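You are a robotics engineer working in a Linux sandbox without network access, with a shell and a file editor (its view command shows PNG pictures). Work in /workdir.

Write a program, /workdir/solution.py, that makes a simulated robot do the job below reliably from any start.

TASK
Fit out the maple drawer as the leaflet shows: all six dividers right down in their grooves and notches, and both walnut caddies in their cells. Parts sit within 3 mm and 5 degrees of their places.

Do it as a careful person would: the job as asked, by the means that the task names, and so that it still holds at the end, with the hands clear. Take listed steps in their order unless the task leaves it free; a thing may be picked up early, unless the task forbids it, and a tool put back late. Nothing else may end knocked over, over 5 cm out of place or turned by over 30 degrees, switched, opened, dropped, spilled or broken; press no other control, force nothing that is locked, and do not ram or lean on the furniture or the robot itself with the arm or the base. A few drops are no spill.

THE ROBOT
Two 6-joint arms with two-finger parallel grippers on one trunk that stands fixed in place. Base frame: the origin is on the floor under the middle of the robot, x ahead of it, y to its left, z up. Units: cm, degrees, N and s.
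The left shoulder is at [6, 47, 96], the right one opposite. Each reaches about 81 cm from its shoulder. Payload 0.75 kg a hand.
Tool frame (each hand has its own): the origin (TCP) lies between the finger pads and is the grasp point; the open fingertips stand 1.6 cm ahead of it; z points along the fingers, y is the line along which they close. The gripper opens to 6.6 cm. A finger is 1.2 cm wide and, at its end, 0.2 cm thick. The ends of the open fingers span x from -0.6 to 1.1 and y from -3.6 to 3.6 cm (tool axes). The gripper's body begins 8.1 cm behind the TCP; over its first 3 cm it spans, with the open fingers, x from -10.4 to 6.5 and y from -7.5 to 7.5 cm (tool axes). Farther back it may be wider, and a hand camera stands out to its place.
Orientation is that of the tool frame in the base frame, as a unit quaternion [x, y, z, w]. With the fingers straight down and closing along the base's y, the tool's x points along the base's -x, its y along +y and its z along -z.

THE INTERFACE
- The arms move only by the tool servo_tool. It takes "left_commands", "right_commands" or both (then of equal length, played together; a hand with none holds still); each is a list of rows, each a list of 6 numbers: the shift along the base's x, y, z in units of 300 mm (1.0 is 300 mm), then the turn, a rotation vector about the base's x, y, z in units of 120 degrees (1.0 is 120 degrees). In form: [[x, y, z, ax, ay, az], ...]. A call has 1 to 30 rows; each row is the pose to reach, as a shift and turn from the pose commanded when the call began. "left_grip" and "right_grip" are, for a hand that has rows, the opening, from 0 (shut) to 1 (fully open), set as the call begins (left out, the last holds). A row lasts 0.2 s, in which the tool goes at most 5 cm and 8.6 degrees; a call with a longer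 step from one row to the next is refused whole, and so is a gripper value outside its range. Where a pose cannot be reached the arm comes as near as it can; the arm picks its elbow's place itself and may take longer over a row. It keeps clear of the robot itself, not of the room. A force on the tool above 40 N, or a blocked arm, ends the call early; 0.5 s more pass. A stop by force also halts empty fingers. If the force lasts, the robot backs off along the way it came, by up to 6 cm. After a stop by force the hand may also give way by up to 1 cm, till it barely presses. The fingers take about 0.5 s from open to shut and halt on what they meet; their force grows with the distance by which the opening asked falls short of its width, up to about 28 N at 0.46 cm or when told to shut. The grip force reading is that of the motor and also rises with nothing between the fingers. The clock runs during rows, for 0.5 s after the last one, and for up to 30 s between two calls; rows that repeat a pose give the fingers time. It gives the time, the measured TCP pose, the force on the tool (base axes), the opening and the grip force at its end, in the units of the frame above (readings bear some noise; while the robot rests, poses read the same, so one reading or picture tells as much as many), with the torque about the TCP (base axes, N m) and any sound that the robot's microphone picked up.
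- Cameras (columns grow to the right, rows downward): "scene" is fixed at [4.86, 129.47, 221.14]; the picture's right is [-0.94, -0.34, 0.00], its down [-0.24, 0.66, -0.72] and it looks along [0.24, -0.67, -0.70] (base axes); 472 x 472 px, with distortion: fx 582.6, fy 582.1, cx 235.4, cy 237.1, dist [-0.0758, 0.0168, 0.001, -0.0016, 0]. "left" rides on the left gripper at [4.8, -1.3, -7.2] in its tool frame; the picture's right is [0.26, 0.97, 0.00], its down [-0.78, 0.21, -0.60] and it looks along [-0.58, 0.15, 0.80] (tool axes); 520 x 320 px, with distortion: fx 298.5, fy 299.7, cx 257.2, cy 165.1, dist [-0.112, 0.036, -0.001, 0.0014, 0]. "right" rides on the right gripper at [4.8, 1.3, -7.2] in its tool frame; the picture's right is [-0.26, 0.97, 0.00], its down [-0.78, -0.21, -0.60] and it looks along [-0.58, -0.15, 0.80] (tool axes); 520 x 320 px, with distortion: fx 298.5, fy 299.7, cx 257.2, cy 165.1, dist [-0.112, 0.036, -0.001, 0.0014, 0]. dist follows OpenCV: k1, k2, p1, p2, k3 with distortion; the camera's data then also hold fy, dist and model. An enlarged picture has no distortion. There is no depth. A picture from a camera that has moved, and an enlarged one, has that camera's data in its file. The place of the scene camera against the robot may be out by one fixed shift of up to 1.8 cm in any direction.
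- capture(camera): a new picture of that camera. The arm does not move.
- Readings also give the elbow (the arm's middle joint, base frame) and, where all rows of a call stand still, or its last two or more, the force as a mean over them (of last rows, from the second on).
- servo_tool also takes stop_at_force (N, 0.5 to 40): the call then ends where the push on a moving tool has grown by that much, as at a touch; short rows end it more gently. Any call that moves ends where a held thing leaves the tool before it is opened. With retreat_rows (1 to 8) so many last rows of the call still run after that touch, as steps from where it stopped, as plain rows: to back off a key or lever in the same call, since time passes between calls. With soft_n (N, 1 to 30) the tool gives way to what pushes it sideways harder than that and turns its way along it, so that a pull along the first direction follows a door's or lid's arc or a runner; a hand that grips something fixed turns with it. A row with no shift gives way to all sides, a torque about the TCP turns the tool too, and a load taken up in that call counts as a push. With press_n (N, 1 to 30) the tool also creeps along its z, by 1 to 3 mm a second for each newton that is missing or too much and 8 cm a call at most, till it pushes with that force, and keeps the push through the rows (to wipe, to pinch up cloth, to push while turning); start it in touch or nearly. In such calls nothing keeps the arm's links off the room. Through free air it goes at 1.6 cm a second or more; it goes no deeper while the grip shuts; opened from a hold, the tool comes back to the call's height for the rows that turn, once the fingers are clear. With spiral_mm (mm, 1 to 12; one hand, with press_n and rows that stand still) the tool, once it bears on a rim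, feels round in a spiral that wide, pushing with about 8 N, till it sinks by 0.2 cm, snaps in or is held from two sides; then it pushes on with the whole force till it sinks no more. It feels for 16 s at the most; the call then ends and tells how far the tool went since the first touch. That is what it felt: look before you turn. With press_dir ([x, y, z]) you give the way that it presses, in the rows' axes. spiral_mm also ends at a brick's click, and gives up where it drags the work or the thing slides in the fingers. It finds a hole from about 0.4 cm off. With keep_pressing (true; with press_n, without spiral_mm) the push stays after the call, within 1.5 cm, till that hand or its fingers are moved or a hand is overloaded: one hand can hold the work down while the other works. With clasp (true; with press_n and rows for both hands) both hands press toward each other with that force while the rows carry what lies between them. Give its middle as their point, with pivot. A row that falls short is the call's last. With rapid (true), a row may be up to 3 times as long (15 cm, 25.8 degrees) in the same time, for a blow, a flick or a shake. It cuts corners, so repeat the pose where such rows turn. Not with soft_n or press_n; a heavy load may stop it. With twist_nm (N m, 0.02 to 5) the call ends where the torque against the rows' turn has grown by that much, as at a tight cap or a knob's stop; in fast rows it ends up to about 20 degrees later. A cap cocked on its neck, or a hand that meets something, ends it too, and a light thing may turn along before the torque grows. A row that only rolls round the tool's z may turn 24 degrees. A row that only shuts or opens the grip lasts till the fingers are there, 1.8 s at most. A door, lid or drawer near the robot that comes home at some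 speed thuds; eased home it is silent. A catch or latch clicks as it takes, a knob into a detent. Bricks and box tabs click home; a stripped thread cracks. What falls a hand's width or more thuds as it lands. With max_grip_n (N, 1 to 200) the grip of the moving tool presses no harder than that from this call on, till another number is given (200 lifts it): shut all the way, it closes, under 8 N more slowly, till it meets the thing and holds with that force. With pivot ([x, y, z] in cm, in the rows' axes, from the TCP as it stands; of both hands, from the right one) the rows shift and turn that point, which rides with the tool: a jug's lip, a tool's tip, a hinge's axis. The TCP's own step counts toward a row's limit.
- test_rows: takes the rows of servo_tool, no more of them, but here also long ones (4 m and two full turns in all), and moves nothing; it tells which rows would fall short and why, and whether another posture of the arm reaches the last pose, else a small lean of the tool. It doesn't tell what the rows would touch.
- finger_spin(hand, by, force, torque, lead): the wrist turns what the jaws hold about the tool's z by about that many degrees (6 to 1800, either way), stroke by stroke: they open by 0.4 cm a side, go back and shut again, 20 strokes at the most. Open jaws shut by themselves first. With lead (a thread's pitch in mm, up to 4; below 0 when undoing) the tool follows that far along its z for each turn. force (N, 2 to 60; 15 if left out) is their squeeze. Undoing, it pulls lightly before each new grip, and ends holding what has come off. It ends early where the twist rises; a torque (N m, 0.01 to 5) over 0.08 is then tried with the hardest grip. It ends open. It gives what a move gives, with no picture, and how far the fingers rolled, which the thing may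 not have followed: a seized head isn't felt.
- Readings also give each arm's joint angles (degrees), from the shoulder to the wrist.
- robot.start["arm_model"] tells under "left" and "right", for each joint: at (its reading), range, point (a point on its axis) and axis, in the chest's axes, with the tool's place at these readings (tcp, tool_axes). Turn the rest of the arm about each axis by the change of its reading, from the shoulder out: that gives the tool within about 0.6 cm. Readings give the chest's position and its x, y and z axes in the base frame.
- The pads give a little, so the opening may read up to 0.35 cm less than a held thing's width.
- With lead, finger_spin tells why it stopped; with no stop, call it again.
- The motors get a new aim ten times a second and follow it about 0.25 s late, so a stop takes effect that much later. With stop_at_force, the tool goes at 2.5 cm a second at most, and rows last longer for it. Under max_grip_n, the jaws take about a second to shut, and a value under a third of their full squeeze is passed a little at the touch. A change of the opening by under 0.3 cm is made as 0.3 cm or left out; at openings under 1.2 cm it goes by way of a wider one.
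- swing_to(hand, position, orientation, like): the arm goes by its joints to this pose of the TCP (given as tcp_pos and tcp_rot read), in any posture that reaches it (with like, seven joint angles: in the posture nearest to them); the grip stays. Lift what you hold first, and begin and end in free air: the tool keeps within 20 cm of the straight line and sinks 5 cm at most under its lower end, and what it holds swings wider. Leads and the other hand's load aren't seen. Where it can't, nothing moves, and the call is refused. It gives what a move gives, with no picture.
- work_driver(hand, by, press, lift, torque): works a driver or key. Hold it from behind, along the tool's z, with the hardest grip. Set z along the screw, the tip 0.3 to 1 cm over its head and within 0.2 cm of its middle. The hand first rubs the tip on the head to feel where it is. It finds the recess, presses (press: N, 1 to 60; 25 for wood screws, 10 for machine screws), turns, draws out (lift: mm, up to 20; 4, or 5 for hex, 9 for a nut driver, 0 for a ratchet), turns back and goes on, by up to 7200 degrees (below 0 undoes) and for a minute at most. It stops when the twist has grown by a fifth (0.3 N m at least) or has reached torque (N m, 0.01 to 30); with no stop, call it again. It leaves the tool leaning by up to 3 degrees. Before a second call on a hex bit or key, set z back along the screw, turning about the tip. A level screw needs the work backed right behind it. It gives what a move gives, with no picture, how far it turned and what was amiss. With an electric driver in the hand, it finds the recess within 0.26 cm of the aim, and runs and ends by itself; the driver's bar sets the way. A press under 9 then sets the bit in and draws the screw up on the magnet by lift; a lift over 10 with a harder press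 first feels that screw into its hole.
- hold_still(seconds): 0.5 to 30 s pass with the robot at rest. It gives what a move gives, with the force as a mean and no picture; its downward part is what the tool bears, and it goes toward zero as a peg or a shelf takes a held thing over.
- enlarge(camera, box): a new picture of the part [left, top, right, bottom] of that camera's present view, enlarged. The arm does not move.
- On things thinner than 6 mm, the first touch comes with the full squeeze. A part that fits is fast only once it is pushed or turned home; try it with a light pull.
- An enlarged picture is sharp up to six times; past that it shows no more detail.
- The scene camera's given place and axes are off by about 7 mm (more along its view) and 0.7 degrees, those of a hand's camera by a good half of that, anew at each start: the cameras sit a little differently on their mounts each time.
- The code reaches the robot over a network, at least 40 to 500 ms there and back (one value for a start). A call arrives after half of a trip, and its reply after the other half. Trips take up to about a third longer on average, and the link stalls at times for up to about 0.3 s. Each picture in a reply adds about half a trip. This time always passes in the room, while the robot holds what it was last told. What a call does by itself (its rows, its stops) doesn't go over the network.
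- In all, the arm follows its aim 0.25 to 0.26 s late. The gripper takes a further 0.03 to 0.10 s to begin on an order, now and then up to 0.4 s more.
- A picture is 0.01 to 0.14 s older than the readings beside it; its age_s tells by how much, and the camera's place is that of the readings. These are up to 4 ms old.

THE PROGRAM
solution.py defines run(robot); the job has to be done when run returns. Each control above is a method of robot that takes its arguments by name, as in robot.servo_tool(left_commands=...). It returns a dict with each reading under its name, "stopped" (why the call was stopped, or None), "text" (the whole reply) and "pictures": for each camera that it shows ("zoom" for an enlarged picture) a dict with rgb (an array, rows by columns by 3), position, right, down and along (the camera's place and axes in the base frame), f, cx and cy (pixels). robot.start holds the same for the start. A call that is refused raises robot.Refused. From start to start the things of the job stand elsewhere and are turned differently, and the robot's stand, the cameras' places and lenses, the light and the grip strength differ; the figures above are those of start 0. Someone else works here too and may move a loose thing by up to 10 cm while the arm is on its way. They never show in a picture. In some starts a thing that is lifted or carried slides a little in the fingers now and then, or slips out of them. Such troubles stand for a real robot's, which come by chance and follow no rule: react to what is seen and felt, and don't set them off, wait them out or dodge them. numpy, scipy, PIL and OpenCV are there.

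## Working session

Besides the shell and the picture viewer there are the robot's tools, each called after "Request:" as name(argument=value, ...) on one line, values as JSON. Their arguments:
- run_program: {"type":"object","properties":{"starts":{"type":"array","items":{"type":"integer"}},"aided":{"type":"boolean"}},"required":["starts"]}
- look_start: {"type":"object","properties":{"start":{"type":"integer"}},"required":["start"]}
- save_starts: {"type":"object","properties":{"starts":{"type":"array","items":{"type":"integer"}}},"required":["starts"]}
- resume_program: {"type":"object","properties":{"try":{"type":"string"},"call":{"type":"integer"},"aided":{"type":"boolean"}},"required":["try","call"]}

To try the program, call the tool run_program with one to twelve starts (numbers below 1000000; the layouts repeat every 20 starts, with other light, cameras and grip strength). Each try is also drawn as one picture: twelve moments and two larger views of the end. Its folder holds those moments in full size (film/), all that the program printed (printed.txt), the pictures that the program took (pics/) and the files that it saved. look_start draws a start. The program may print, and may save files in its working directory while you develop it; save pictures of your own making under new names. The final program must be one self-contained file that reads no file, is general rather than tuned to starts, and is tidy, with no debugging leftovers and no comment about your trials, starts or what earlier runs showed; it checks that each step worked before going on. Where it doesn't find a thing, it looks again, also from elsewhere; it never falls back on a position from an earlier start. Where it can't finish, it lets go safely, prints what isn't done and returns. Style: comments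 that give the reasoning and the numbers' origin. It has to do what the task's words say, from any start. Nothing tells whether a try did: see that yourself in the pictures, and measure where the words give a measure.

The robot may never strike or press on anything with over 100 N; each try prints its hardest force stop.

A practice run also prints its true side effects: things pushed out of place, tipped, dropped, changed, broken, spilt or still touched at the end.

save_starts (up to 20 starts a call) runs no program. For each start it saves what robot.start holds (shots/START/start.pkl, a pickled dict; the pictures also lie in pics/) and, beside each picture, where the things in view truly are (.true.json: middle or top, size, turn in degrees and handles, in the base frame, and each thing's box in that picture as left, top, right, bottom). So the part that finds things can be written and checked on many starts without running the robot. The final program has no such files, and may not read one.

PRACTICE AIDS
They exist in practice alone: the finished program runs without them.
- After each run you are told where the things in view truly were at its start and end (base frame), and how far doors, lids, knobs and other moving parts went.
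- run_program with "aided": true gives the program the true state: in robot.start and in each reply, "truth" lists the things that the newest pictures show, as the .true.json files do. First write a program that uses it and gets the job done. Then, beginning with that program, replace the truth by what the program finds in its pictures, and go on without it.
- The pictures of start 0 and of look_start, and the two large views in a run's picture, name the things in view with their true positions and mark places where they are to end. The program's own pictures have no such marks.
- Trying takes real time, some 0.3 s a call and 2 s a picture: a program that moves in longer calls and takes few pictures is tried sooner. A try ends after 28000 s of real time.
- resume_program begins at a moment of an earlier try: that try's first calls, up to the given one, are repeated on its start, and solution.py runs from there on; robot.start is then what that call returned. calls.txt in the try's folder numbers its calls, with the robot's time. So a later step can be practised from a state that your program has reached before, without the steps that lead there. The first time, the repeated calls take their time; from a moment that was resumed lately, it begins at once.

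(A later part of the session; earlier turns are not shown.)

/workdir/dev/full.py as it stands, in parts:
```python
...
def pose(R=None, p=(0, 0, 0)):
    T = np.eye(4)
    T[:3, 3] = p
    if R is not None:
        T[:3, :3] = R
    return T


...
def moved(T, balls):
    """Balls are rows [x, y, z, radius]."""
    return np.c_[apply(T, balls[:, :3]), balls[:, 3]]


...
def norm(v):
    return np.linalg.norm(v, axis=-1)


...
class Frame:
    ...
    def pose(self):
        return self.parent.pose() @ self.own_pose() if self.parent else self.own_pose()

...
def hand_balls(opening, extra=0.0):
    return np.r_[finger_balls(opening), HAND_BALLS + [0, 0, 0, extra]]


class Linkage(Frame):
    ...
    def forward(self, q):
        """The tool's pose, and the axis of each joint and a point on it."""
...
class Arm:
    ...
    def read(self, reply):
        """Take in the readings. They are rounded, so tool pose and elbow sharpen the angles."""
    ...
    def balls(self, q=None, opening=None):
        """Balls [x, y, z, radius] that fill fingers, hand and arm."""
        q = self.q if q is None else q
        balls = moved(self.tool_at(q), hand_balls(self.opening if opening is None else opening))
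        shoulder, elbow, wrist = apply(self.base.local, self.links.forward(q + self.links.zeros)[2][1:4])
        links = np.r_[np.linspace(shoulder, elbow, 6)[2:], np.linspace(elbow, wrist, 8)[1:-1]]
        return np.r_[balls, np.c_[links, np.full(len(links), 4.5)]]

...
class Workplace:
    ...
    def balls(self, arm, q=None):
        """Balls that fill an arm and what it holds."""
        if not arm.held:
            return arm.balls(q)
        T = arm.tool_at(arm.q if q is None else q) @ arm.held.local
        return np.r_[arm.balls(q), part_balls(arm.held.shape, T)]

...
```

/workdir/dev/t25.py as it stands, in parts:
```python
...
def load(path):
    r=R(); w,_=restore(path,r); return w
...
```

```bash
cd /workdir; cat dev/rec.py dev/e6.py dev/e8.py dev/build.sh dev/t25.py dev/t30.py dev/ed.py
```

```text
# ---- development only
import pickle, os, time
class Recorder:
    def __init__(s,robot):
        s._r=robot; s.Refused=robot.Refused; s.start=robot.start; s.calls=[]
    def __getattr__(s,name):
        f=getattr(s._r,name)
        def call(**kw):
            r=f(**kw); s.calls.append((name,kw,r)); return r
        return call
    def save(s): pickle.dump(dict(start=s.start,calls=s.calls),open('log.pkl','wb'))
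np.set_printoptions(precision=2,suppress=True,linewidth=200)
def draw(view,sc=2):
    im=np.clip(view.rgb,0,255).astype(np.uint8); im[view.hidden]=im[view.hidden]//2+np.array([0,0,70],np.uint8)
    im=cv2.resize(im,None,fx=sc,fy=sc,interpolation=cv2.INTER_CUBIC)
    return im
def overlay(w,view,sc=2):
    im=draw(view,sc); e=Edges(view,w.known,w.known[1:],5)
    for p in e.pixel: cv2.circle(im,tuple(np.round((p+.5)*sc-.5).astype(int)),1,(0,255,0),-1)
    return im
_examine=Workplace.examine
DEV=dict(n=0,save=True,dir='.')
def examine(self,view,subject=None,**kw):
    t=time.process_time(); b=self.blur(view,self.drawer); good=_examine(self,view,subject,**kw); DEV['n']+=1
    cam='scene' if view.frame is self.scene else ([a.name for a in self.arms if a.hand is view.frame]+['pinned'])[0]
    print(f"  look {DEV['n']} call {len(getattr(self.robot,'calls',[]))} {cam} f{view.f:.0f} blur {b:.0f}",' '.join(f"{k.name[:3]}{'' if k in good else '!'}:{a:.2f}/{n}" for k,(a,n) in view.found.items() if n),f'{time.process_time()-t:.1f}s')
    if DEV['save']: cv2.imwrite(f"{DEV['dir']}/v{DEV['n']:03d}.jpg",overlay(self,view)[...,::-1])
    return good
Workplace.examine=examine
def truth_of(robot,name,near):
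    tr=[c[2]['truth'] for c in robot.calls[-6:] if c[2].get('truth')]
    key={'two-notch divider':'two-notch'}.get(name,name)
    ts=[t for t in (tr[-1] if tr else []) if key in t['name']]
    if not ts: return ''
    t=min(ts,key=lambda t:norm(np.array(t['centre'])-near)); return f"{t['centre']} {t['yaw']} {t['tilt']} {t['foot_top_z']}"
def note(self,arm,target,before,after):
    f=lambda e:'s%5.1f y%5.1f%5.1f d%5.1f%5.1f'%(10*e[0],*10*e[1],*10*e[2]); G=inv(arm.held.local)
    print('@  %5.1f%5.1f%5.1f%5.1f |'%tuple(10*np.array(target)),f(before),'->',f(after) if after else '',f'lean {np.arctan2(G[0,2],-G[2,2])/DEG:.1f}',G[[0,2],3],truth_of(self.robot,arm.held.name,arm.held.pose()[:3,3]) if after else '')
Fitter.note=note
class Saver(pickle.Pickler):
    def persistent_id(s,o):
        if isinstance(o,Recorder): return 'robot'
        if isinstance(o,type) and globals().get(o.__name__) is o: return 'class:'+o.__name__
        if isinstance(o,Shape): return 'shape:'+[k for k,v in SHAPES.items() if v is o][0]
def checkpoint(w,tag):
    Saver(open(f'state_{tag}.pkl','wb')).dump((w,len(w.robot.calls)+DEV.get('base',0),{k:v for k,v in w.robot.start.items()})); print('checkpoint',tag,'at call',len(w.robot.calls)+DEV.get('base',0))
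def restore(path,robot):
    class L(pickle.Unpickler):
        def persistent_load(s,k): return robot if k=='robot' else globals()[k[6:]] if k.startswith('class:') else SHAPES[k[6:]]
    w,n,start=L(open(path,'rb')).load(); DEV['base']=n; now=robot.start; robot.start=start
    return w,now
class End(BaseException): pass
class Replay:
    Refused=RuntimeError
    def __init__(s,path): L=pickle.load(open(path,'rb')); s.start=L['start']; s.log=L['calls']; s.n=0
    def __getattr__(s,name):
        def call(**kw):
            if s.n>=len(s.log): raise End
            n,k,r=s.log[s.n]; s.n+=1
            assert n==name and k.keys()==kw.keys(),(s.n,n,name,k.keys(),kw.keys())
            return r
        return call
def note2(self,arm,target,miss):
    G=inv(arm.held.local)
    print('@@ h %5.1f miss'%(10*target[2,3]-6),(10*miss).round(1),f'lean {np.arctan2(G[0,2],-G[2,2])/DEG:.1f}',G[[0,2],3],truth_of(self.robot,arm.held.name,arm.held.pose()[:3,3]))
Fitter.note2=note2
_line=Arm.line
LAGLOG=[]
def line(self,B,pace=0.3,free=True,**o):
    q0=self.q.copy(); lags=self.lags.copy(); r=_line(self,B,pace,free,**o)
    if r and free: LAGLOG.append((self.name,q0,self.goal.copy(),self.q.copy(),lags,self.held is not None,pace)); pickle.dump(LAGLOG,open('lag.pkl','wb'))
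    return r
Arm.line=line
def run(robot):
    rec=Recorder(robot)
    try: main(rec)
    except Trouble as t:
        import traceback; traceback.print_exc(); print('TROUBLE',t)
    finally: rec.save()
def main(robot):
    w=Fitter(robot); w.find_kit(); print('kit',unstep(w.board.pose()))
    for a in w.arms: w.calibrate(a)
    w.locate(*w.caddies)
    goals=places()
    for k in range(8):
        checkpoint(w,k)
        if k==6: w.parts[6:]=sorted(w.caddies,key=lambda c:w.plan(c,goals[6])[0])
        w.fit_in(w.parts[k],goals[k])
    for a in w.arms: w.go(a,w.home(a)); print(a.lags/DEG)
# practice drops: the fingers are opened part-way along a carry, to have fallen parts to work on
import random
_bring=Handler.bring; _rec=Survey.recognise
def bring(self,arm,above,place):
    part=arm.held; R=DEV['rng']
    if part not in DEV['dropped'] and self.parts.index(part) in DEV['which']:
        DEV['dropped'].add(part); goal=arm.angles_for(self.carry_to(arm,above)); route=self.route(arm,goal)
        if route:
            pts=np.concatenate([np.linspace(a,b,30) for a,b in zip([arm.q]+route,route)]); share=R.choice([0,R.random(),R.random(),R.random()])
            k=int(share*(len(pts)-1)); print('PRACTICE DROP at',round(share,2))
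            if k>2: arm.travel([route[j] for j in range(k//30)]+[pts[k]])
            nxt=pts[min(k+6,len(pts)-1)] if k>2 else arm.q
            T=arm.links.forward(arm.aim)[0]; aims=np.linspace(arm.aim,nxt+arm.lag(nxt,0),6)[1:]; arm.goal=nxt
            arm.send(aims,**{f'{arm.name}_grip':R.choice([0.2,0.3,0.5])}); arm.grip(0); arm.check_grip()
    return _bring(self,arm,above,place)
def recognise(self,part,near,views):
    DEV['r']=DEV.get('r',0)+1
    Saver(open(f"rec_{DEV['r']}.pkl",'wb')).dump(((self,part,near,views,truth_all(self.robot)),0,self.robot.start))
    _rec(self,part,near,views); print('   truth',truth_of(self.robot,part.name,apply(part.pose(),part.shape.middle)),'rec',DEV['r'],'drawer',self.drawer.pose()[:3,3])
def truth_all(robot): return [c[2]['truth'] for c in robot.calls[-8:] if c[2].get('truth')]
Handler.bring=bring; Survey.recognise=recognise
def main(robot):
    seed=int(1000*abs(robot.start['pictures']['scene']['position'][0]))+int(robot.start['pictures']['scene']['f']*100)
    DEV['rng']=random.Random(seed); DEV['dropped']=set(); DEV['which']=WHICH
    w=Fitter(robot); w.find_kit(); print('kit',unstep(w.board.pose()))
    for a in w.arms: w.calibrate(a)
    w.locate(*w.caddies)
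    goals=places()
    for k in range(8):
        checkpoint(w,k)
        if k==6: w.parts[6:]=sorted(w.caddies,key=lambda c:w.plan(c,goals[6])[0])
        w.fit_in(w.parts[k],goals[k])
    for a in w.arms: w.go(a,w.home(a))
WHICH=range(8)
def run(robot):
    rec=Recorder(robot)
    try: main(rec)
    except Trouble as t:
        import traceback; traceback.print_exc(); print('TROUBLE',t)
    finally: rec.save()
#!/bin/bash
# usage: build.sh [dev tail files...]; with none, the clean program
cd /workdir; cat src/p*.py > dev/core.py; cat src/p*.py dev/rec.py > dev/full.py
if [ $# = 0 ]; then cat src/p*.py | grep -v '# dbg$' > solution.py; else cat src/p*.py $(for f in "$@"; do echo dev/$f; done) > solution.py; fi
python3 -m py_compile solution.py && rm -rf __pycache__
from full import *
import sys
class R: 
    start=None; calls=[]
def load(path):
    r=R(); w,_=restore(path,r); return w
if __name__=='__main__':
  for run in ('013_start20','013_start32'):
    w=load(f'../runs/{run}/state_0.pkl'); K=w.drawer.pose(); part=w.parts[0]
    print(run,unstep(K))
    for arm in w.arms:
        print(arm.name,'zeros',arm.links.zeros/DEG,'lim',(arm.links.limits/DEG).round().tolist(),arm.links.lengths,arm.links.crank/DEG)
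        for along in (6,7.5,9,10.5,12,13):
            row=[]
            for lean in (30,35,40,45,50,55,60):
                best=None
                for s in (1,-1):
                  for flip in (0,np.pi):
                    G=pose(rot(Y,s*lean*DEG)@rot(Z,flip)@DOWN,(s*along,0,4))@pose(p=(-0.4,0,0))
                    T=K@places()[0][0]@G
                    qs=[arm.angles_for(raised(T,h),-20*DEG) for h in (0,LIFT)]
                    if all(q is not None for q in qs):
                        b=(min(min(q[2],q[2]+arm.links.zeros[2])-arm.links.crank for q in qs)/DEG,min(min(q[4],q[4]+arm.links.zeros[4]) for q in qs)/DEG)
                        if best is None or b>best: best=b
                row.append('%3.0f/%3.0f'%best if best else '   -   ')
            print('  ',along,*row)
from t25 import *
import collections
def up(w):
    w.misses=collections.Counter()
    for a in w.arms: a.width=0.6
    return w
if __name__=='__main__':
  for n,s in SHAPES.items():
    if n not in ('board','drawer'):
        t=time.time(); print(n,len(pinches(s)),collections.Counter((tuple(g.out.astype(int)),round(g.width,1)) for g in holds(s)).values(),round(time.time()-t,1))
  G=places()
  def flat(x,y,z,yaw,roll=90): return pose(rot(Z,yaw*DEG),(x,y,z))@pose(rot(X,roll*DEG))@pose(p=(0,0,-2.5))
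  for run,k,P in [('014_start31',0,None),('014_start20',0,None),('014_start20',4,None),('014_start20',6,None),('014_start31',0,flat(0,0,0.9,60)),('014_start31',0,flat(0,25.5,1.5,0)),('014_start20',2,flat(0,-19.3,1.5,0)),('014_start20',3,flat(0,-10,6.7,10)),('014_start31',4,flat(0,-36,1.5,20)),('014_start31',5,flat(3,-8,5.9,20,-90)),('014_start31',6,pose(rot(Y,np.pi/2),(0,36,2.8)))]:
    w=up(load(f'../runs/{run}/state_{k}.pkl')); part=w.parts[k]
    if P is not None: part.reset(w.drawer,P,spread(.1,1))
    for step_ in range(3):
        t=time.time(); c,*m=w.plan(part,G[k])
        if not m: print(run,k,'none'); break
        arm,g,place=m; print(run,k,f'{c:.1f}',arm.name,g.pose[:3,3],g.pose[:3,2],g.width,None if place is None else place[:3,3],f'{time.time()-t:.1f}s')
        if w.other(arm).held:
            t=time.time(); q=w.rendezvous(arm,g); print('      ',q/DEG,f'{time.time()-t:.1f}s'); w.other(arm).held=None
        if g.width>OPEN: part.reset(w.drawer,place,spread(.1,1)); continue
        if place is not None: break
        part.reset(arm.tool,inv(g.pose),np.zeros(6)); arm.held=part; arm.width=g.width
def sub(f,a,b):
    f='/workdir/src/'+f; s=open(f).read(); assert s.count(a)==1,(f,a,s.count(a)); open(f,'w').write(s.replace(a,b))
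def between(f,a,b,new):
    f='/workdir/src/'+f; s=open(f).read(); i=s.index(a); j=s.index(b,i) if b else len(s); open(f,'w').write(s[:i]+new+s[j:])
```

```bash
cd /workdir/runs/016_start41; grep -v '^  look' printed.txt | grep -v '^@\|^   colour' | cut -c1-260 | sed -n '1,400p' | awk 'NR>60' | head -150
```

```text
Trying again: the fingers missed the cross divider.
   edges 108 3 of 3 [ 42.72 -11.51  82.31] xyz [ -0.88 -13.94   3.61] [107.  76.  85.  91. 108.  76.  85.  91. 107.  77.  86.  90. 108.  77.  85.  90. 107. 107. 108. 107.  90.]
   truth [42.7, -11.3, 82.2] 4.0 14 [76.8, 87.7] rec 7 drawer [41.66 -1.72 75.24]
cross divider cost 1.6 right [0.36 0.   4.17] [ 0.42  0.   -0.91] 0.6 [0.  5.1 0.6] 272
Trying again: the cross divider is not where it was.
   edges 99 3 of 3 [ 42.75 -11.54  82.32] xyz [ -1.08 -13.85   3.65] [99. 72. 77. 84. 98. 69. 76. 85. 99. 70. 75. 86. 98. 69. 75. 86. 98. 99. 97. 97. 87.]
   truth [42.7, -11.3, 82.2] 4.0 14 [76.8, 87.7] rec 8 drawer [41.69 -1.74 75.24]
cross divider cost 1.6 right [0.36 0.   4.17] [ 0.42  0.   -0.91] 0.6 [0.  5.1 0.6] 283
   opening 2.61 [  2.58  -0.24 -22.72   0.04  -0.41  -0.6 ]
Trying again: the fingers missed the cross divider.
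   edges 79 3 of 3 [ 42.81 -11.53  82.31] xyz [ -0.84 -13.96   3.53] [78. 44. 48. 36. 79. 55. 61. 65. 79. 55. 61. 64. 79. 55. 60. 66. 78. 77. 78. 77. 63.]
   truth [42.7, -11.3, 82.2] 4.0 14 [76.8, 87.7] rec 9 drawer [41.75 -1.74 75.24]
cross divider cost 1.6 right [-0.39  0.    4.17] [ 0.42  0.   -0.91] 0.6 [0.  5.1 0.6] 298
   opening 2.61 [  2.51  -0.87 -19.27  -0.18  -0.43  -0.83]
Trying again: the fingers missed the cross divider.
   edges 131 3 of 3 [ 42.82 -11.55  82.32] xyz [ -1.28 -14.01   3.36] [130. 106. 113. 119. 130. 107. 114. 118. 131. 107. 114. 118. 131. 107. 114. 119. 131. 130. 131. 131. 118.]
   truth [42.7, -11.3, 82.2] 4.0 14 [76.8, 87.7] rec 10 drawer [41.77 -1.75 75.25]
cross divider cost 1.6 right [0.39 0.   3.83] [ 0.42  0.   -0.91] 0.6 [0.  5.1 0.6] 313
   opening 2.61 [  4.19   2.57 -12.4   -0.39  -1.19  -1.25]
Trying again: the fingers missed the cross divider.
   edges 122 3 of 3 [ 42.83 -11.55  82.32] xyz [ -1.03 -13.83   3.52] [120.  90.  94. 102. 122.  91.  94. 101. 120.  90.  94. 101. 120.  90.  94. 102. 120. 121. 122. 121. 101.]
   truth [42.7, -11.3, 82.2] 4.0 14 [76.8, 87.7] rec 11 drawer [41.77 -1.76 75.25]
cross divider cost 1.7 right [-0.37  0.    4.14] [ 0.34  0.   -0.94] 0.6 [0.  5.1 0.6] 329
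   opening 2.61 [  2.29   2.4  -10.2    0.82  -0.46  -0.3 ]
Trying again: the fingers missed the cross divider.
   edges 110 3 of 3 [ 42.84 -11.58  82.33] xyz [ -1.06 -13.83   3.54] [-689. -689. -689. -689.  110.   75.   83.   93.  110.   75.   83.   91.  109.   76.   83.   91.  109.  109.  110.   93.   91.]
   truth [42.7, -11.3, 82.2] 4.0 14 [76.8, 87.7] rec 12 drawer [41.8  -1.77 75.25]
cross divider cost 1.8 right [-1.13  0.    3.86] [ 0.34  0.   -0.94] 0.6 [0.  5.1 0.6] 345
   opening 2.61 [ 3.21 -1.42 -8.05 -0.17 -0.64 -1.56]
Trying again: the fingers missed the cross divider.
   edges 103 3 of 3 [ 42.86 -11.59  82.33] xyz [ -0.84 -13.91   3.57] [103.  75.  81.  90. 102.  76.  82.  90. 103.  76.  81.  90. 103.  77.  82.  90. 103. 103. 103. 103.  90.]
   truth [42.7, -11.3, 82.2] 4.0 14 [76.8, 87.7] rec 13 drawer [41.81 -1.79 75.25]
cross divider cost 1.9 right [0.35 0.   4.2 ] [ 0.5   0.   -0.87] 0.6 [0.  5.1 0.6] 361
   opening 0.51 [ 5.2   0.26 -0.87  0.92 -0.85 -1.51]
   left at [ 0.86  0.14  0.53 -0.17  0.09 -0.01]
checkpoint 3 at call 536
cross divider cost 0.0 right [0.4 0.  4. ] [ 0.  0. -1.] 0.6 [ 0.  -5.1  0.6] 536
   opening 2.61 [ 3.63  6.96 -8.61  1.02  0.18  1.37]
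Trying again: the fingers missed the cross divider.
   edges 116 3 of 3 [ 41.77 -29.55  77.77] xyz [-7.68  0.1  -0.29] [116.  91.  91.  92. 115.  91.  90.  92. 115.  91.  90.  92. 115.  90.  90.  93. 115. 115. 116. 115.  93.]
   truth [41.5, -29.2, 77.7] 0.0 8 [75.2, 80.2] rec 14 drawer [41.94 -1.78 75.23]
cross divider cost 0.0 right [0.4  0.   3.97] [-0.09  0.   -1.  ] 0.6 [ 0.  -5.1  0.6] 551
   opening 0.51 [ 3.95 -0.53 -3.88  0.45  0.53  0.33]
PRACTICE DROP at 0
Trying again: the cross divider has left the fingers.
   edges 113 3 of 3 [ 41.13 -29.55  77.73] xyz [-7.91 -0.05 -0.26] [113.  91.  87.  88. 113.  90.  87.  88. 113.  89.  86.  88. 113.  90.  87.  88. 113. 113. 113. 113.  90.]
   truth [40.8, -29.2, 77.7] 0.0 8 [75.2, 80.2] rec 15 drawer [41.98 -1.79 75.22]
cross divider cost 0.0 right [0.4  0.   3.97] [-0.09  0.   -1.  ] 0.6 [ 0.  -5.1  0.6] 572
   opening 0.51 [ 3.51 -0.48 -3.46 -0.19  0.45  0.24]
Trying again: the cross divider does not go in.
   edges 30 2 of 3 [42.03 -8.76 78.86] xyz [-179.91    0.37   -0.95] [ 24.  25.  -1.  24.  22.  28.   1.   7.  22.  23.  -4.  26.  24.  20. -11.   1.  30.  11.  30.  24.   8.]
   truth [41.5, -6.5, 78.3] 0.0 0 [75.8, 80.8] rec 16 drawer [42.   -3.65 75.7 ]
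   edges 45 3 of 4 [41.93 -8.74 78.84] xyz [-0.18  0.32 -0.94] [ 38.  39.  12.  17.  45.  34. -19.  15.  30.  41.  17.  28.  37.  31.  29.  29.  42.  39.  39.  37.  39.]
   truth [41.5, -6.5, 78.3] 0.0 0 [75.8, 80.8] rec 17 drawer [41.99 -3.64 75.7 ]
checkpoint 4 at call 777
short divider cost 7.5 right [1.14 0.   3.93] [-0.17  0.   -0.98] 0.6 [1.  0.  0.6] 777
   opening 2.61 [ 7.55  3.78 -5.87  0.13  0.63  0.03]
Trying again: the fingers missed the short divider.
   edges 32 2 of 3 [ 41.46 -37.17  78.21] xyz [-0.06 -0.61 -1.12] [32. 24. 28. 29. 30. 25. 28. 26. 32. 24. 28. 28. 32. 25. 27. 29. 32. 32. 32. 30. 28.]
   truth [41.5, -35.0, 77.7] 0.0 0 [75.2, 80.2] rec 18 drawer [42.   -3.61 75.7 ]
   edges 47 3 of 4 [ 41.45 -37.16  78.19] xyz [ 0.18 -0.51 -1.13] [46. 39. 40. 41. 46. 39. 40. 43. 45. 38. 39. 42. 46. 39. 40. 43. 46. 47. 46. 46. 42.]
   truth [41.5, -35.0, 77.7] 0.0 0 [75.2, 80.2] rec 19 drawer [41.99 -3.62 75.71]
short divider cost 7.5 right [0.39 0.   3.9 ] [-0.26  0.   -0.97] 0.6 [1.  0.  0.6] 795
   opening 0.51 [ 6.32  0.33 -4.93 -0.02  0.3  -0.43]
PRACTICE DROP at 0.94
Trying again: the short divider has left the fingers.
   edges 16 1 of 3 [44.88 -4.78 79.91] xyz [100.63 -33.45 -30.22] [12. 14. 14. 11. 13. 14. 11.  9. 13. 12. 16. 13. 11. 14. 12. 10. 15. 13. 14. 16. 13.]
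   truth [44.4, -2.6, 79.3] -29.0 81 [75.8, 82.7] rec 20 drawer [41.98 -3.63 75.72]
   edges 26 2 of 4 [44.84 -4.8  79.88] xyz [-79.9  -33.89 -30.48] [24. 20. 16. 17. 26. 18. 16. 19. 17. 25. 16. 18. 25. 22. 16. 16. 22. 24. 23. 25. 20.]
   truth [44.4, -2.6, 79.3] -29.0 81 [75.8, 82.7] rec 21 drawer [41.99 -3.62 75.72]
   edges 37 3 of 5 [44.85 -4.79 79.86] xyz [-79.75 -33.77 -30.61] [35. 32. 24. 28. 35. 32. 25. 26. 36. 32. 24. 29. 30. 23. 30. 33. 36. 35. 33. 37. 29.]
   truth [44.4, -2.6, 79.3] -29.0 81 [75.8, 82.7] rec 22 drawer [41.99 -3.61 75.72]
Trying again: no hand gets at the short divider.
   edges 15 1 of 3 [44.9  -4.93 79.73] xyz [106.57 -32.29 -27.29] [12. 11.  8. 11. 10. 13.  8. 10. 12.  9.  9.  9.  5.  8. 12.  8. 10. 10. 10. 15. 11.]
   truth [44.4, -2.6, 79.3] -29.0 81 [75.8, 82.7] rec 23 drawer [41.96 -3.65 75.74]
   edges 18 3 of 4 [44.84 -4.82 79.82] xyz [-79.24 -34.07 -30.89] [ 18.  15.   5.   5. -40. -36. -43. -40.  18.  13.   6.   8.  -1. -17. -13.  -6.  18.  18.  13.  13.   6.]
   truth [44.4, -2.6, 79.3] -29.0 81 [75.8, 82.7] rec 24 drawer [41.95 -3.64 75.74]
Trying again: no hand gets at the short divider.
   edges 20 3 of 3 [44.82 -4.87 79.8 ] xyz [ 99.05 -34.52 -28.79] [17. 17.  9. 12. 14. 11. 19. 18. 18. 19.  9. 13. 17. 18. 10. 14. 19. 18. 17. 20. 18.]
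   truth [44.4, -2.6, 79.3] -29.0 81 [75.8, 82.7] rec 25 drawer [41.93 -3.65 75.75]
Trying again: no hand gets at the short divider.
   edges 25 3 of 3 [44.81 -4.91 79.89] xyz [-99.36  34.3  149.73] [24. 22. 24. 23. 24. 23. 23. 22. 23. 22. 22. 25. 22. 24. 21. 23. 24. 23. 23. 23. 24.]
   truth [44.4, -2.6, 79.3] -29.0 81 [75.8, 82.7] rec 26 drawer [41.92 -3.71 75.77]
short divider cost 4.4 right [-5.2  -0.98  2.5 ] [0.26 0.97 0.  ] 5.0 None 839
   opening 6.59 [ 6.15 -2.19  5.92 -0.03 -1.14 -2.46]
Trying again: the fingers missed the short divider.
   edges 23 2 of 3 [44.67 -5.08 79.84] xyz [-80.26 -34.66 -31.76] [21. 22. 18. 15. 21. 23. 18. 16. 21. 23. 18. 16. 23. 20. 16. 20. 21. 22. 23. 23. 23.]
   truth [44.3, -2.7, 79.2] -31.0 82 [75.8, 82.7] rec 27 drawer [41.89 -3.73 75.79]
   edges 40 3 of 4 [44.65 -5.09 79.84] xyz [-80.21 -34.35 -31.93] [37. 34. 32. 31. 40. 33. 31. 31. 39. 33. 32. 32. 38. 35. 31. 31. 39. 39. 40. 40. 35.]
   truth [44.3, -2.7, 79.2] -31.0 82 [75.8, 82.7] rec 28 drawer [41.88 -3.72 75.79]
Trying again: no hand gets at the short divider.
   edges 23 2 of 3 [44.69 -5.05 79.93] xyz [ 99.43 -34.36 -31.15] [22. 23. 16. 18. 23. 22. 18. 17. 22. 23. 17. 17. 22. 22. 15. 17. 22. 22. 20. 22. 21.]
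   truth [44.3, -2.7, 79.2] -31.0 82 [75.8, 82.7] rec 29 drawer [41.86 -3.75 75.8 ]
   edges -10 1 of 4 [45.05 -5.66 76.74] xyz [-80.69   1.12 -30.87] [-25. -46. -65. -41. -21. -23. -32. -38. -13. -50. -39. -36. -25. -23. -41. -39. -24. -24. -10. -20. -10.]
   truth [44.3, -2.7, 79.2] -31.0 82 [75.8, 82.7] rec 30 drawer [41.86 -3.73 75.8 ]
   edges 21 3 of 5 [44.63 -5.11 79.83] xyz [-80.81 -34.57 -30.81] [-28. -21. -50. -44. -25. -20. -47. -55. -18. -30. -58. -52.  13.  21.   7.   6.  21.  15.   8.   4. -19.]
   truth [44.3, -2.7, 79.2] -31.0 82 [75.8, 82.7] rec 31 drawer [41.84 -3.74 75.8 ]
Trying again: no hand gets at the short divider.
   edges 23 2 of 3 [44.62 -5.06 79.94] xyz [-79.35 -33.78 -32.73] [20. 23. 16. 21. 23. 20. 20. 22. 22. 22. 20. 17. 21. 23. 22. 17. 21. 21. 22. 22. 22.]
   truth [44.3, -2.7, 79.2] -31.0 82 [75.8, 82.7] rec 32 drawer [41.83 -3.76 75.82]
   edges -17 1 of 4 [45.05 -5.54 76.95] xyz [-83.39   5.56 -32.28] [-29. -17. -48. -29. -38. -62. -34. -61. -59. -71. -80. -38. -62. -67. -71. -70. -21. -30. -51. -36. -25.]
   truth [44.3, -2.7, 79.2] -31.0 82 [75.8, 82.7] rec 33 drawer [41.84 -3.73 75.82]
   edges 20 3 of 5 [44.6  -5.06 79.89] xyz [-79.71 -33.84 -32.04] [-24. -30. -38. -46. -23. -18. -34. -31.   0. -15. -30. -37.  20.  13.   6.  12.  20.  14.  13.  11. -15.]
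   truth [44.3, -2.7, 79.2] -31.0 82 [75.8, 82.7] rec 34 drawer [41.84 -3.73 75.82]
Trying again: no hand gets at the short divider.
   edges 12 2 of 3 [44.54 -5.1  79.86] xyz [-82.57 -34.25 -30.72] [10.  8. -4.  5. 12. 11.  2.  6. 12. 10.  3.  8. 12. 11.  4.  7. 12. 11. 12.  9. 10.]
   truth [44.3, -2.7, 79.2] -31.0 82 [75.8, 82.7] rec 35 drawer [41.83 -3.73 75.82]
   edges 21 3 of 4 [44.55 -5.1  79.81] xyz [-82.21 -33.73 -30.93] [21. 17.  8.  1. 21. 17. 13. 15. 20. 17. 11. 16. 20. 17. 12. 15. 19. 20. 21. 21. 16.]
   truth [44.3, -2.7, 79.2] -31.0 82 [75.8, 82.7] rec 36 drawer [41.82 -3.73 75.82]
Trying again: no hand gets at the short divider.
   edges 21 2 of 3 [44.55 -5.05 79.9 ] xyz [-77.87 -33.02 -32.36] [21. 16. 14.  9.  6. 13. 18. 18. 18. 18. 12. 13. 18. 19. 17.  8. 19. 15. 20. 20. 19.]
   truth [44.3, -2.7, 79.2] -31.0 82 [75.8, 82.7] rec 37 drawer [41.8  -3.76 75.83]
   edges 28 3 of 4 [44.56 -5.09 79.85] xyz [-81.15 -34.35 -30.86] [27. 22. 20.  9. 27. 21. 20.  9. 24. 28. 22. 16. 22. 28. 13. 19. 25. 26. 26. 25. 21.]
   truth [44.3, -2.7, 79.2] -31.0 82 [75.8, 82.7] rec 38 drawer [41.79 -3.73 75.83]
Trying again: no hand gets at the short divider.
   edges 18 2 of 3 [44.54 -5.05 79.96] xyz [-79.68 -32.91 -32.46] [17. 11.  2.  3. 12. 17.  9.  6. 17. 16.  7.  1. 15. 17.  3. 14. 18. 16. 10. 13. 17.]
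   truth [44.3, -2.7, 79.2] -31.0 82 [75.8, 82.7] rec 39 drawer [41.77 -3.75 75.85]
   edges 24 4 of 4 [44.55 -5.03 80.02] xyz [100.42 -33.13 -31.81] [22. 22. 11.  8. 20. 21.  9. 14. 20. 20. 17.  6. 14. 12. 21. 21. 21. 20. 21. 24. 23.]
   truth [44.3, -2.7, 79.2] -31.0 82 [75.8, 82.7] rec 40 drawer [41.76 -3.75 75.85]
Trying again: no hand gets at the short divider.
   edges 24 2 of 3 [44.54 -5.07 80.05] xyz [103.01 -34.28 -32.03] [20. 23. 16. 17. 23. 19. 17. 16. 19. 21. 17. 17. 21. 19. 16. 15. 23. 22. 24. 21. 20.]
   truth [44.3, -2.7, 79.2] -31.0 82 [75.8, 82.7] rec 41 drawer [41.76 -3.76 75.86]
   edges 27 2 of 4 [44.53 -5.08 80.03] xyz [101.73 -34.21 -31.72] [22. 25. 17. 17. 25. 22. 17. 16. 24. 23. 16. 18. 22. 27. 18. 20. 23. 25. 24. 24. 23.]
   truth [44.3, -2.7, 79.2] -31.0 82 [75.8, 82.7] rec 42 drawer [41.76 -3.76 75.86]
   edges 32 4 of 5 [44.54 -5.12 79.89] xyz [ 98.91 -34.48 -31.35] [24. 29. 18. 17. 25. 32. 17. 17. 25. 30. 18. 18. 26. 31. 17. 18. 30. 30. 29. 31. 24.]
   truth [44.3, -2.7, 79.2] -31.0 82 [75.8, 82.7] rec 43 drawer [41.75 -3.76 75.86]
Trying again: no hand gets at the short divider.
   edges 22 2 of 3 [44.55 -5.09 79.99] xyz [-80.07 -34.   -32.47] [20. 17. 16. 15. 15. 15. 18. 21. 17. 21. 15. 15. 22. 18. 15. 16. 22. 22. 22. 21. 18.]
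   truth [44.3, -2.7, 79.2] -31.0 82 [75.8, 82.7] rec 44 drawer [41.75 -3.8  75.88]
   edges 25 3 of 4 [44.54 -5.09 80.  ] xyz [-79.57 -33.86 -32.52] [24. 22. 17. 17. 25. 21. 16. 19. 20. 23. 18. 16. 21. 23. 17. 17. 23. 23. 23. 23. 21.]
   truth [44.3, -2.7, 79.2] -31.0 82 [75.8, 82.7] rec 45 drawer [41.74 -3.79 75.88]
Trying again: no hand gets at the short divider.
   edges 16 3 of 3 [44.51 -5.13 79.96] xyz [ 99.65 -34.21 -30.67] [12. 13.  6.  7. 14. 16.  6.  7. 11. 12.  5.  7. 13. 13.  6.  8. 13. 12. 13. 11. 13.]
   truth [44.3, -2.7, 79.2] -31.0 82 [75.8, 82.7] rec 46 drawer [41.73 -3.8  75.89]
Trying again: no hand gets at the short divider.
   edges 26 2 of 3 [44.5  -5.17 80.  ] xyz [ 99.74 -34.06 -30.79] [22. 23. 17. 20. 23. 20. 17. 14. 18. 22. 15. 20. 22. 25. 16. 21. 24. 24. 25. 26. 20.]
   truth [44.3, -2.7, 79.2] -31.0 82 [75.8, 82.7] rec 47 drawer [41.71 -3.84 75.9 ]
   edges 36 3 of 4 [44.45 -5.2  79.95] xyz [-80.09 -33.98 -32.01] [31. 35. 25. 25. 32. 32. 26. 23. 36. 33. 21. 30. 31. 34. 21. 28. 33. 33. 35. 33. 32.]
   truth [44.3, -2.7, 79.2] -31.0 82 [75.8, 82.7] rec 48 drawer [41.7  -3.84 75.9 ]
Trying again: no hand gets at the short divider.
   edges 18 1 of 3 [44.44 -5.19 79.94] xyz [-81.83 -34.09 -31.62] [17. 17. 11. 11. 17. 17. 11. 10. 12. 16. 16. 15. 15. 15.  9. 15. 15. 17. 17. 16. 18.]
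   truth [44.3, -2.7, 79.2] -31.0 82 [75.8, 82.7] rec 49 drawer [41.68 -3.86 75.91]
   edges 27 3 of 4 [44.45 -5.2  79.96] xyz [-81.99 -33.92 -31.48] [26. 21.  8.  9. 26. 24. 17. 21. 22. 25. 19.  8. 15. 21. 27. 25. 27. 26. 25. 22. 23.]
   truth [44.3, -2.7, 79.2] -31.0 82 [75.8, 82.7] rec 50 drawer [41.68 -3.86 75.91]
Trying again: no hand gets at the short divider.
   edges 17 2 of 3 [44.47 -5.29 80.02] xyz [ 98.65 -34.14 -29.21] [13. 15. 10. 10. 12. 15.  8. 11. 12. 15.  9. 11. 11. 10. 16. 13. 15. 17. 15. 14. 13.]
   truth [44.3, -2.7, 79.2] -31.0 82 [75.8, 82.7] rec 51 drawer [41.67 -3.88 75.92]
   edges 23 2 of 4 [44.42 -5.23 79.95] xyz [-81.72 -34.36 -31.1 ] [22. 21. 11. 16. 21. 22. 12. 14. 22. 21. 12. 13. 14. 10. 23. 23. 22. 21. 21. 21. 23.]
   truth [44.3, -2.7, 79.2] -31.0 82 [75.8, 82.7] rec 52 drawer [41.67 -3.88 75.92]
   edges 30 5 of 5 [44.46 -5.18 80.01] xyz [ 99.46 -34.11 -30.92] [25. 25. 15. 17. 23. 24. 17. 16. 25. 30. 16. 18. 17. 16. 26. 25. 26. 24. 26. 24. 25.]
```

```bash
cd /workdir/runs; cat > /tmp/ev.py <<'E'
import pickle,sys,re
for r in sys.argv[1:]:
    L=pickle.load(open(f'/workdir/runs/{r}/log.pkl','rb'))
    print(r,len(L['calls']))
    for i,(n,k,rep) in enumerate(L['calls']):
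        t=rep.get('text','')
        ls=[l for l in t.split('\n') if 'out of reach' in l or 'short by' in l]
        if ls or rep.get('stopped'):
            print(i,n,[x for x in k],'STOP' if rep.get('stopped') else '',rep.get('stopped'),ls)
E
python3 /tmp/ev.py 016_start41 016_start44 | cut -c1-420 | head -70
```

```text
016_start41 956
228 servo_tool ['right_commands']  None ['right hand out of reach, approached as far as the arm can: row 7 (row 7: the arm would meet the other arm; short by 0.3 cm and 0.0 degrees)']
229 servo_tool ['right_commands', 'right_grip']  None ['right hand out of reach, approached as far as the arm can: row 1 (row 1: the arm would meet the other arm; short by 1.2 cm and 0.0 degrees)']
232 servo_tool ['right_commands']  None ['right hand out of reach, approached as far as the arm can: row 1 (row 1: the arm would meet the other arm; short by 0.5 cm and 1.0 degrees)']
016_start44 1354
155 servo_tool ['left_commands']  None ['left hand out of reach, approached as far as the arm can: row 1 (row 1: the arm would meet the other arm; short by 0.4 cm and 1.0 degrees)']
218 servo_tool ['right_commands'] STOP stopped in row 6 (right hand): the held thing left the tool; the commanded pose is now the measured one []
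1248 servo_tool ['left_commands', 'stop_at_force'] STOP stopped in row 8 (left hand): the force on the tool changed by as much as was asked; the commanded pose now lies on the row's line, as far along as the tool got []
```

```bash
cd /workdir/dev; ./build.sh rec.py e8.py; cat > t31.py <<'E'
from t25 import *
for r,cs in (('016_start41',range(225,236)),('016_start44',range(150,162))):
    L=pickle.load(open(f'../runs/{r}/log.pkl','rb'))
    w=load(f'../runs/{r}/state_0.pkl')
    for i in cs:
        n,k,rep=L['calls'][i]
        if 'left_tcp_pos' not in rep: print(i,n); continue
        for a in w.arms: a.read(rep)
        A,B=[a.balls() for a in w.arms]
        D=norm(A[:,None,:3]-B[:,:3])-A[:,3:]-B[:,3]; ia,ib=np.unravel_index(D.argmin(),D.shape)
        # nominal
        nom=[]
        for a in w.arms:
            T=pose(p=a.shoulder)@a.links.forward(a.q)[0]; s,e,wr=a.links.forward(a.q)[2][1:4]+a.shoulder
            links=np.r_[np.linspace(s,e,6)[2:],np.linspace(e,wr,8)[1:-1]]
            nom.append(np.r_[moved(T,hand_balls(a.opening)),np.c_[links,np.full(len(links),4.5)]])
        A2,B2=nom; D2=norm(A2[:,None,:3]-B2[:,:3])-A2[:,3:]-B2[:,3]; ja,jb=np.unravel_index(D2.argmin(),D2.shape)
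        rows=[v for kk,v in k.items() if 'commands' in kk]
        print(i,n,list(k),len(rows[0]) if rows else '',f'true-ish {D.min():.1f} {ia} {ib} nominal {D2.min():.1f} {ja} {jb}',rep['left_tcp_pos'],rep['right_tcp_pos'],rep['left_opening'],rep['right_opening'],'OUT' if 'out of reach' in rep['text'] else '')
    print(L['calls'][228 if '41' in r else 155][2]['text'])
E
python3 t31.py
```

```text
225 servo_tool ['right_commands', 'right_grip'] 3 true-ish 10.1 31 30 nominal 11.0 31 30 [37.75, 0.95, 87.44] [40.85, -23.93, 79.43] 6.59 0.51 
226 servo_tool ['right_commands'] 9 true-ish 9.0 31 30 nominal 9.9 31 30 [37.77, 0.95, 87.46] [40.75, -23.87, 81.23] 6.59 0.51 
227 servo_tool ['right_commands'] 12 true-ish 6.5 31 30 nominal 7.6 31 30 [37.77, 0.95, 87.47] [40.77, -23.84, 87.83] 6.59 0.51 
228 servo_tool ['right_commands'] 9 true-ish -2.4 31 30 nominal -3.3 31 30 [37.76, 0.93, 87.51] [44.68, -11.75, 89.42] 6.59 0.51 OUT
229 servo_tool ['right_commands', 'right_grip'] 5 true-ish -2.3 31 30 nominal -3.4 31 30 [37.76, 0.94, 87.52] [44.7, -11.75, 89.47] 6.59 2.03 OUT
230 servo_tool ['right_commands', 'right_grip'] 3 true-ish -2.3 31 30 nominal -3.3 31 30 [37.76, 0.93, 87.54] [44.66, -11.65, 89.44] 6.59 0.0 
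231 servo_tool ['right_commands', 'right_grip'] 3 true-ish -2.3 31 30 nominal -3.4 31 30 [37.76, 0.92, 87.55] [44.67, -11.65, 89.47] 6.59 2.61 
232 servo_tool ['right_commands'] 20 true-ish -2.3 31 30 nominal -3.4 31 30 [37.76, 0.92, 87.56] [44.68, -11.63, 89.48] 6.59 2.61 OUT
233 servo_tool ['right_commands'] 8 true-ish -2.3 31 30 nominal -3.4 31 30 [37.94, 0.5, 89.04] [44.41, -11.98, 91.25] 6.59 2.61 
234 servo_tool ['right_commands', 'right_grip'] 3 true-ish -2.3 31 30 nominal -3.4 31 30 [37.98, 0.5, 89.08] [44.47, -11.96, 91.3] 6.59 6.59 
235 servo_tool ['right_commands'] 13 true-ish 6.5 31 3 nominal 6.3 31 3 [37.82, 0.63, 88.4] [43.65, -15.87, 98.76] 6.59 6.59 
time_s: 536.2
left_tcp_pos: [37.76, 0.93, 87.51]
left_tcp_rot: [0.699, 0.712, -0.061, 0.018]
left_force: [-0.3, 0.1, 0.5]
left_wrist_torque: [-0.25, -0.1, -0.02]
left_opening: 6.59
left_gripper_force: 0.0
left_joint angles: [53.1, 44.9, 0.0, 56.2, 6.8, 76.0, -37.4]
left_elbow: [21.32, 26.69, 113.08]
right_tcp_pos: [44.68, -11.75, 89.42]
right_tcp_rot: [0.03, 0.983, 0.006, 0.183]
right_force: [-2.1, -4.9, -1.4]
right_wrist_torque: [0.06, -0.06, 0.09]
right_opening: 0.51
right_gripper_force: 33.1
right_joint angles: [48.2, 28.4, 0.0, 84.1, -19.2, 54.5, 61.0]
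right_elbow: [19.01, -32.41, 119.48]
right hand out of reach, approached as far as the arm can: row 7 (row 7: the arm would meet the other arm; short by 0.3 cm and 0.0 degrees)
right joints allow a turn about the tool's z of: [110.0, -70.0]
chest position: [0.0, 0.0, 96.0]
chest axes: [[1.0, 0.0, 0.0], [0.0, 1.0, 0.0], [0.0, 0.0, 1.0]]
150 servo_tool ['left_commands'] 15 true-ish 3.1 46 31 nominal 3.6 46 31 [34.66, 1.04, 89.48] [24.58, -6.38, 102.36] 0.51 6.6 
151 servo_tool ['left_commands', 'left_grip'] 5 true-ish 0.9 46 31 nominal 1.4 45 31 [32.78, -1.64, 89.56] [24.58, -6.38, 102.36] 2.0 6.6 
152 servo_tool ['left_commands', 'left_grip'] 3 true-ish 0.9 46 31 nominal 1.4 45 31 [32.86, -1.69, 89.55] [24.57, -6.38, 102.36] 0.0 6.6 
153 servo_tool ['left_commands', 'left_grip'] 3 true-ish 0.9 46 31 nominal 1.3 45 31 [32.82, -1.66, 89.58] [24.57, -6.37, 102.36] 2.6 6.6 
154 servo_tool ['left_commands'] 13 true-ish -0.2 46 31 nominal 0.4 46 31 [32.91, -1.55, 93.21] [24.57, -6.37, 102.37] 2.6 6.6 
155 servo_tool ['left_commands'] 9 true-ish -0.2 46 31 nominal 0.4 46 31 [32.91, -1.56, 93.22] [24.57, -6.37, 102.37] 2.6 6.6 OUT
156 servo_tool ['left_commands', 'left_grip'] 3 true-ish -0.2 46 31 nominal 0.4 46 31 [32.91, -1.55, 93.23] [24.57, -6.37, 102.37] 6.6 6.6 
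157 servo_tool ['left_commands'] 20 true-ish 12.4 33 31 nominal 12.9 33 31 [37.33, 4.44, 95.83] [24.57, -6.37, 102.37] 6.6 6.6 
158 servo_tool ['left_commands'] 1 true-ish 12.4 33 31 nominal 12.9 33 31 [37.33, 4.45, 95.84] [24.57, -6.37, 102.37] 6.6 6.6 
159 enlarge
160 servo_tool ['right_commands'] 11 true-ish 8.4 33 31 nominal 8.1 33 31 [37.34, 4.48, 95.88] [27.82, -8.15, 99.34] 6.6 6.6 
161 enlarge
time_s: 301.0
left_tcp_pos: [32.91, -1.56, 93.22]
left_tcp_rot: [0.7, 0.714, 0.022, -0.009]
left_force: [-0.8, 0.9, -0.8]
left_wrist_torque: [-0.06, -0.02, 0.02]
left_opening: 2.6
left_gripper_force: 0.0
left_joint angles: [61.8, 47.6, 0.0, 39.8, -2.1, 94.3, -27.2]
left_elbow: [18.4, 23.9, 111.81]
left hand out of reach, approached as far as the arm can: row 1 (row 1: the arm would meet the other arm; short by 0.4 cm and 1.0 degrees)
right_tcp_pos: [24.57, -6.37, 102.37]
right_tcp_rot: [-0.447, 0.852, -0.095, 0.255]
right_force: [0.2, 0.3, 0.8]
right_wrist_torque: [-0.02, -0.01, 0.03]
right_opening: 6.6
right_gripper_force: 0.0
right_joint angles: [78.2, 9.1, 0.0, 91.0, -31.4, 71.5, 30.7]
right_elbow: [8.21, -36.59, 124.69]
left joints allow a turn about the tool's z of: [0.0, -200.0]
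chest position: [0.01, -0.01, 96.0]
chest axes: [[1.0, 0.0, 0.0], [0.0, 1.0, 0.0], [0.0, 0.0, 1.0]]
```

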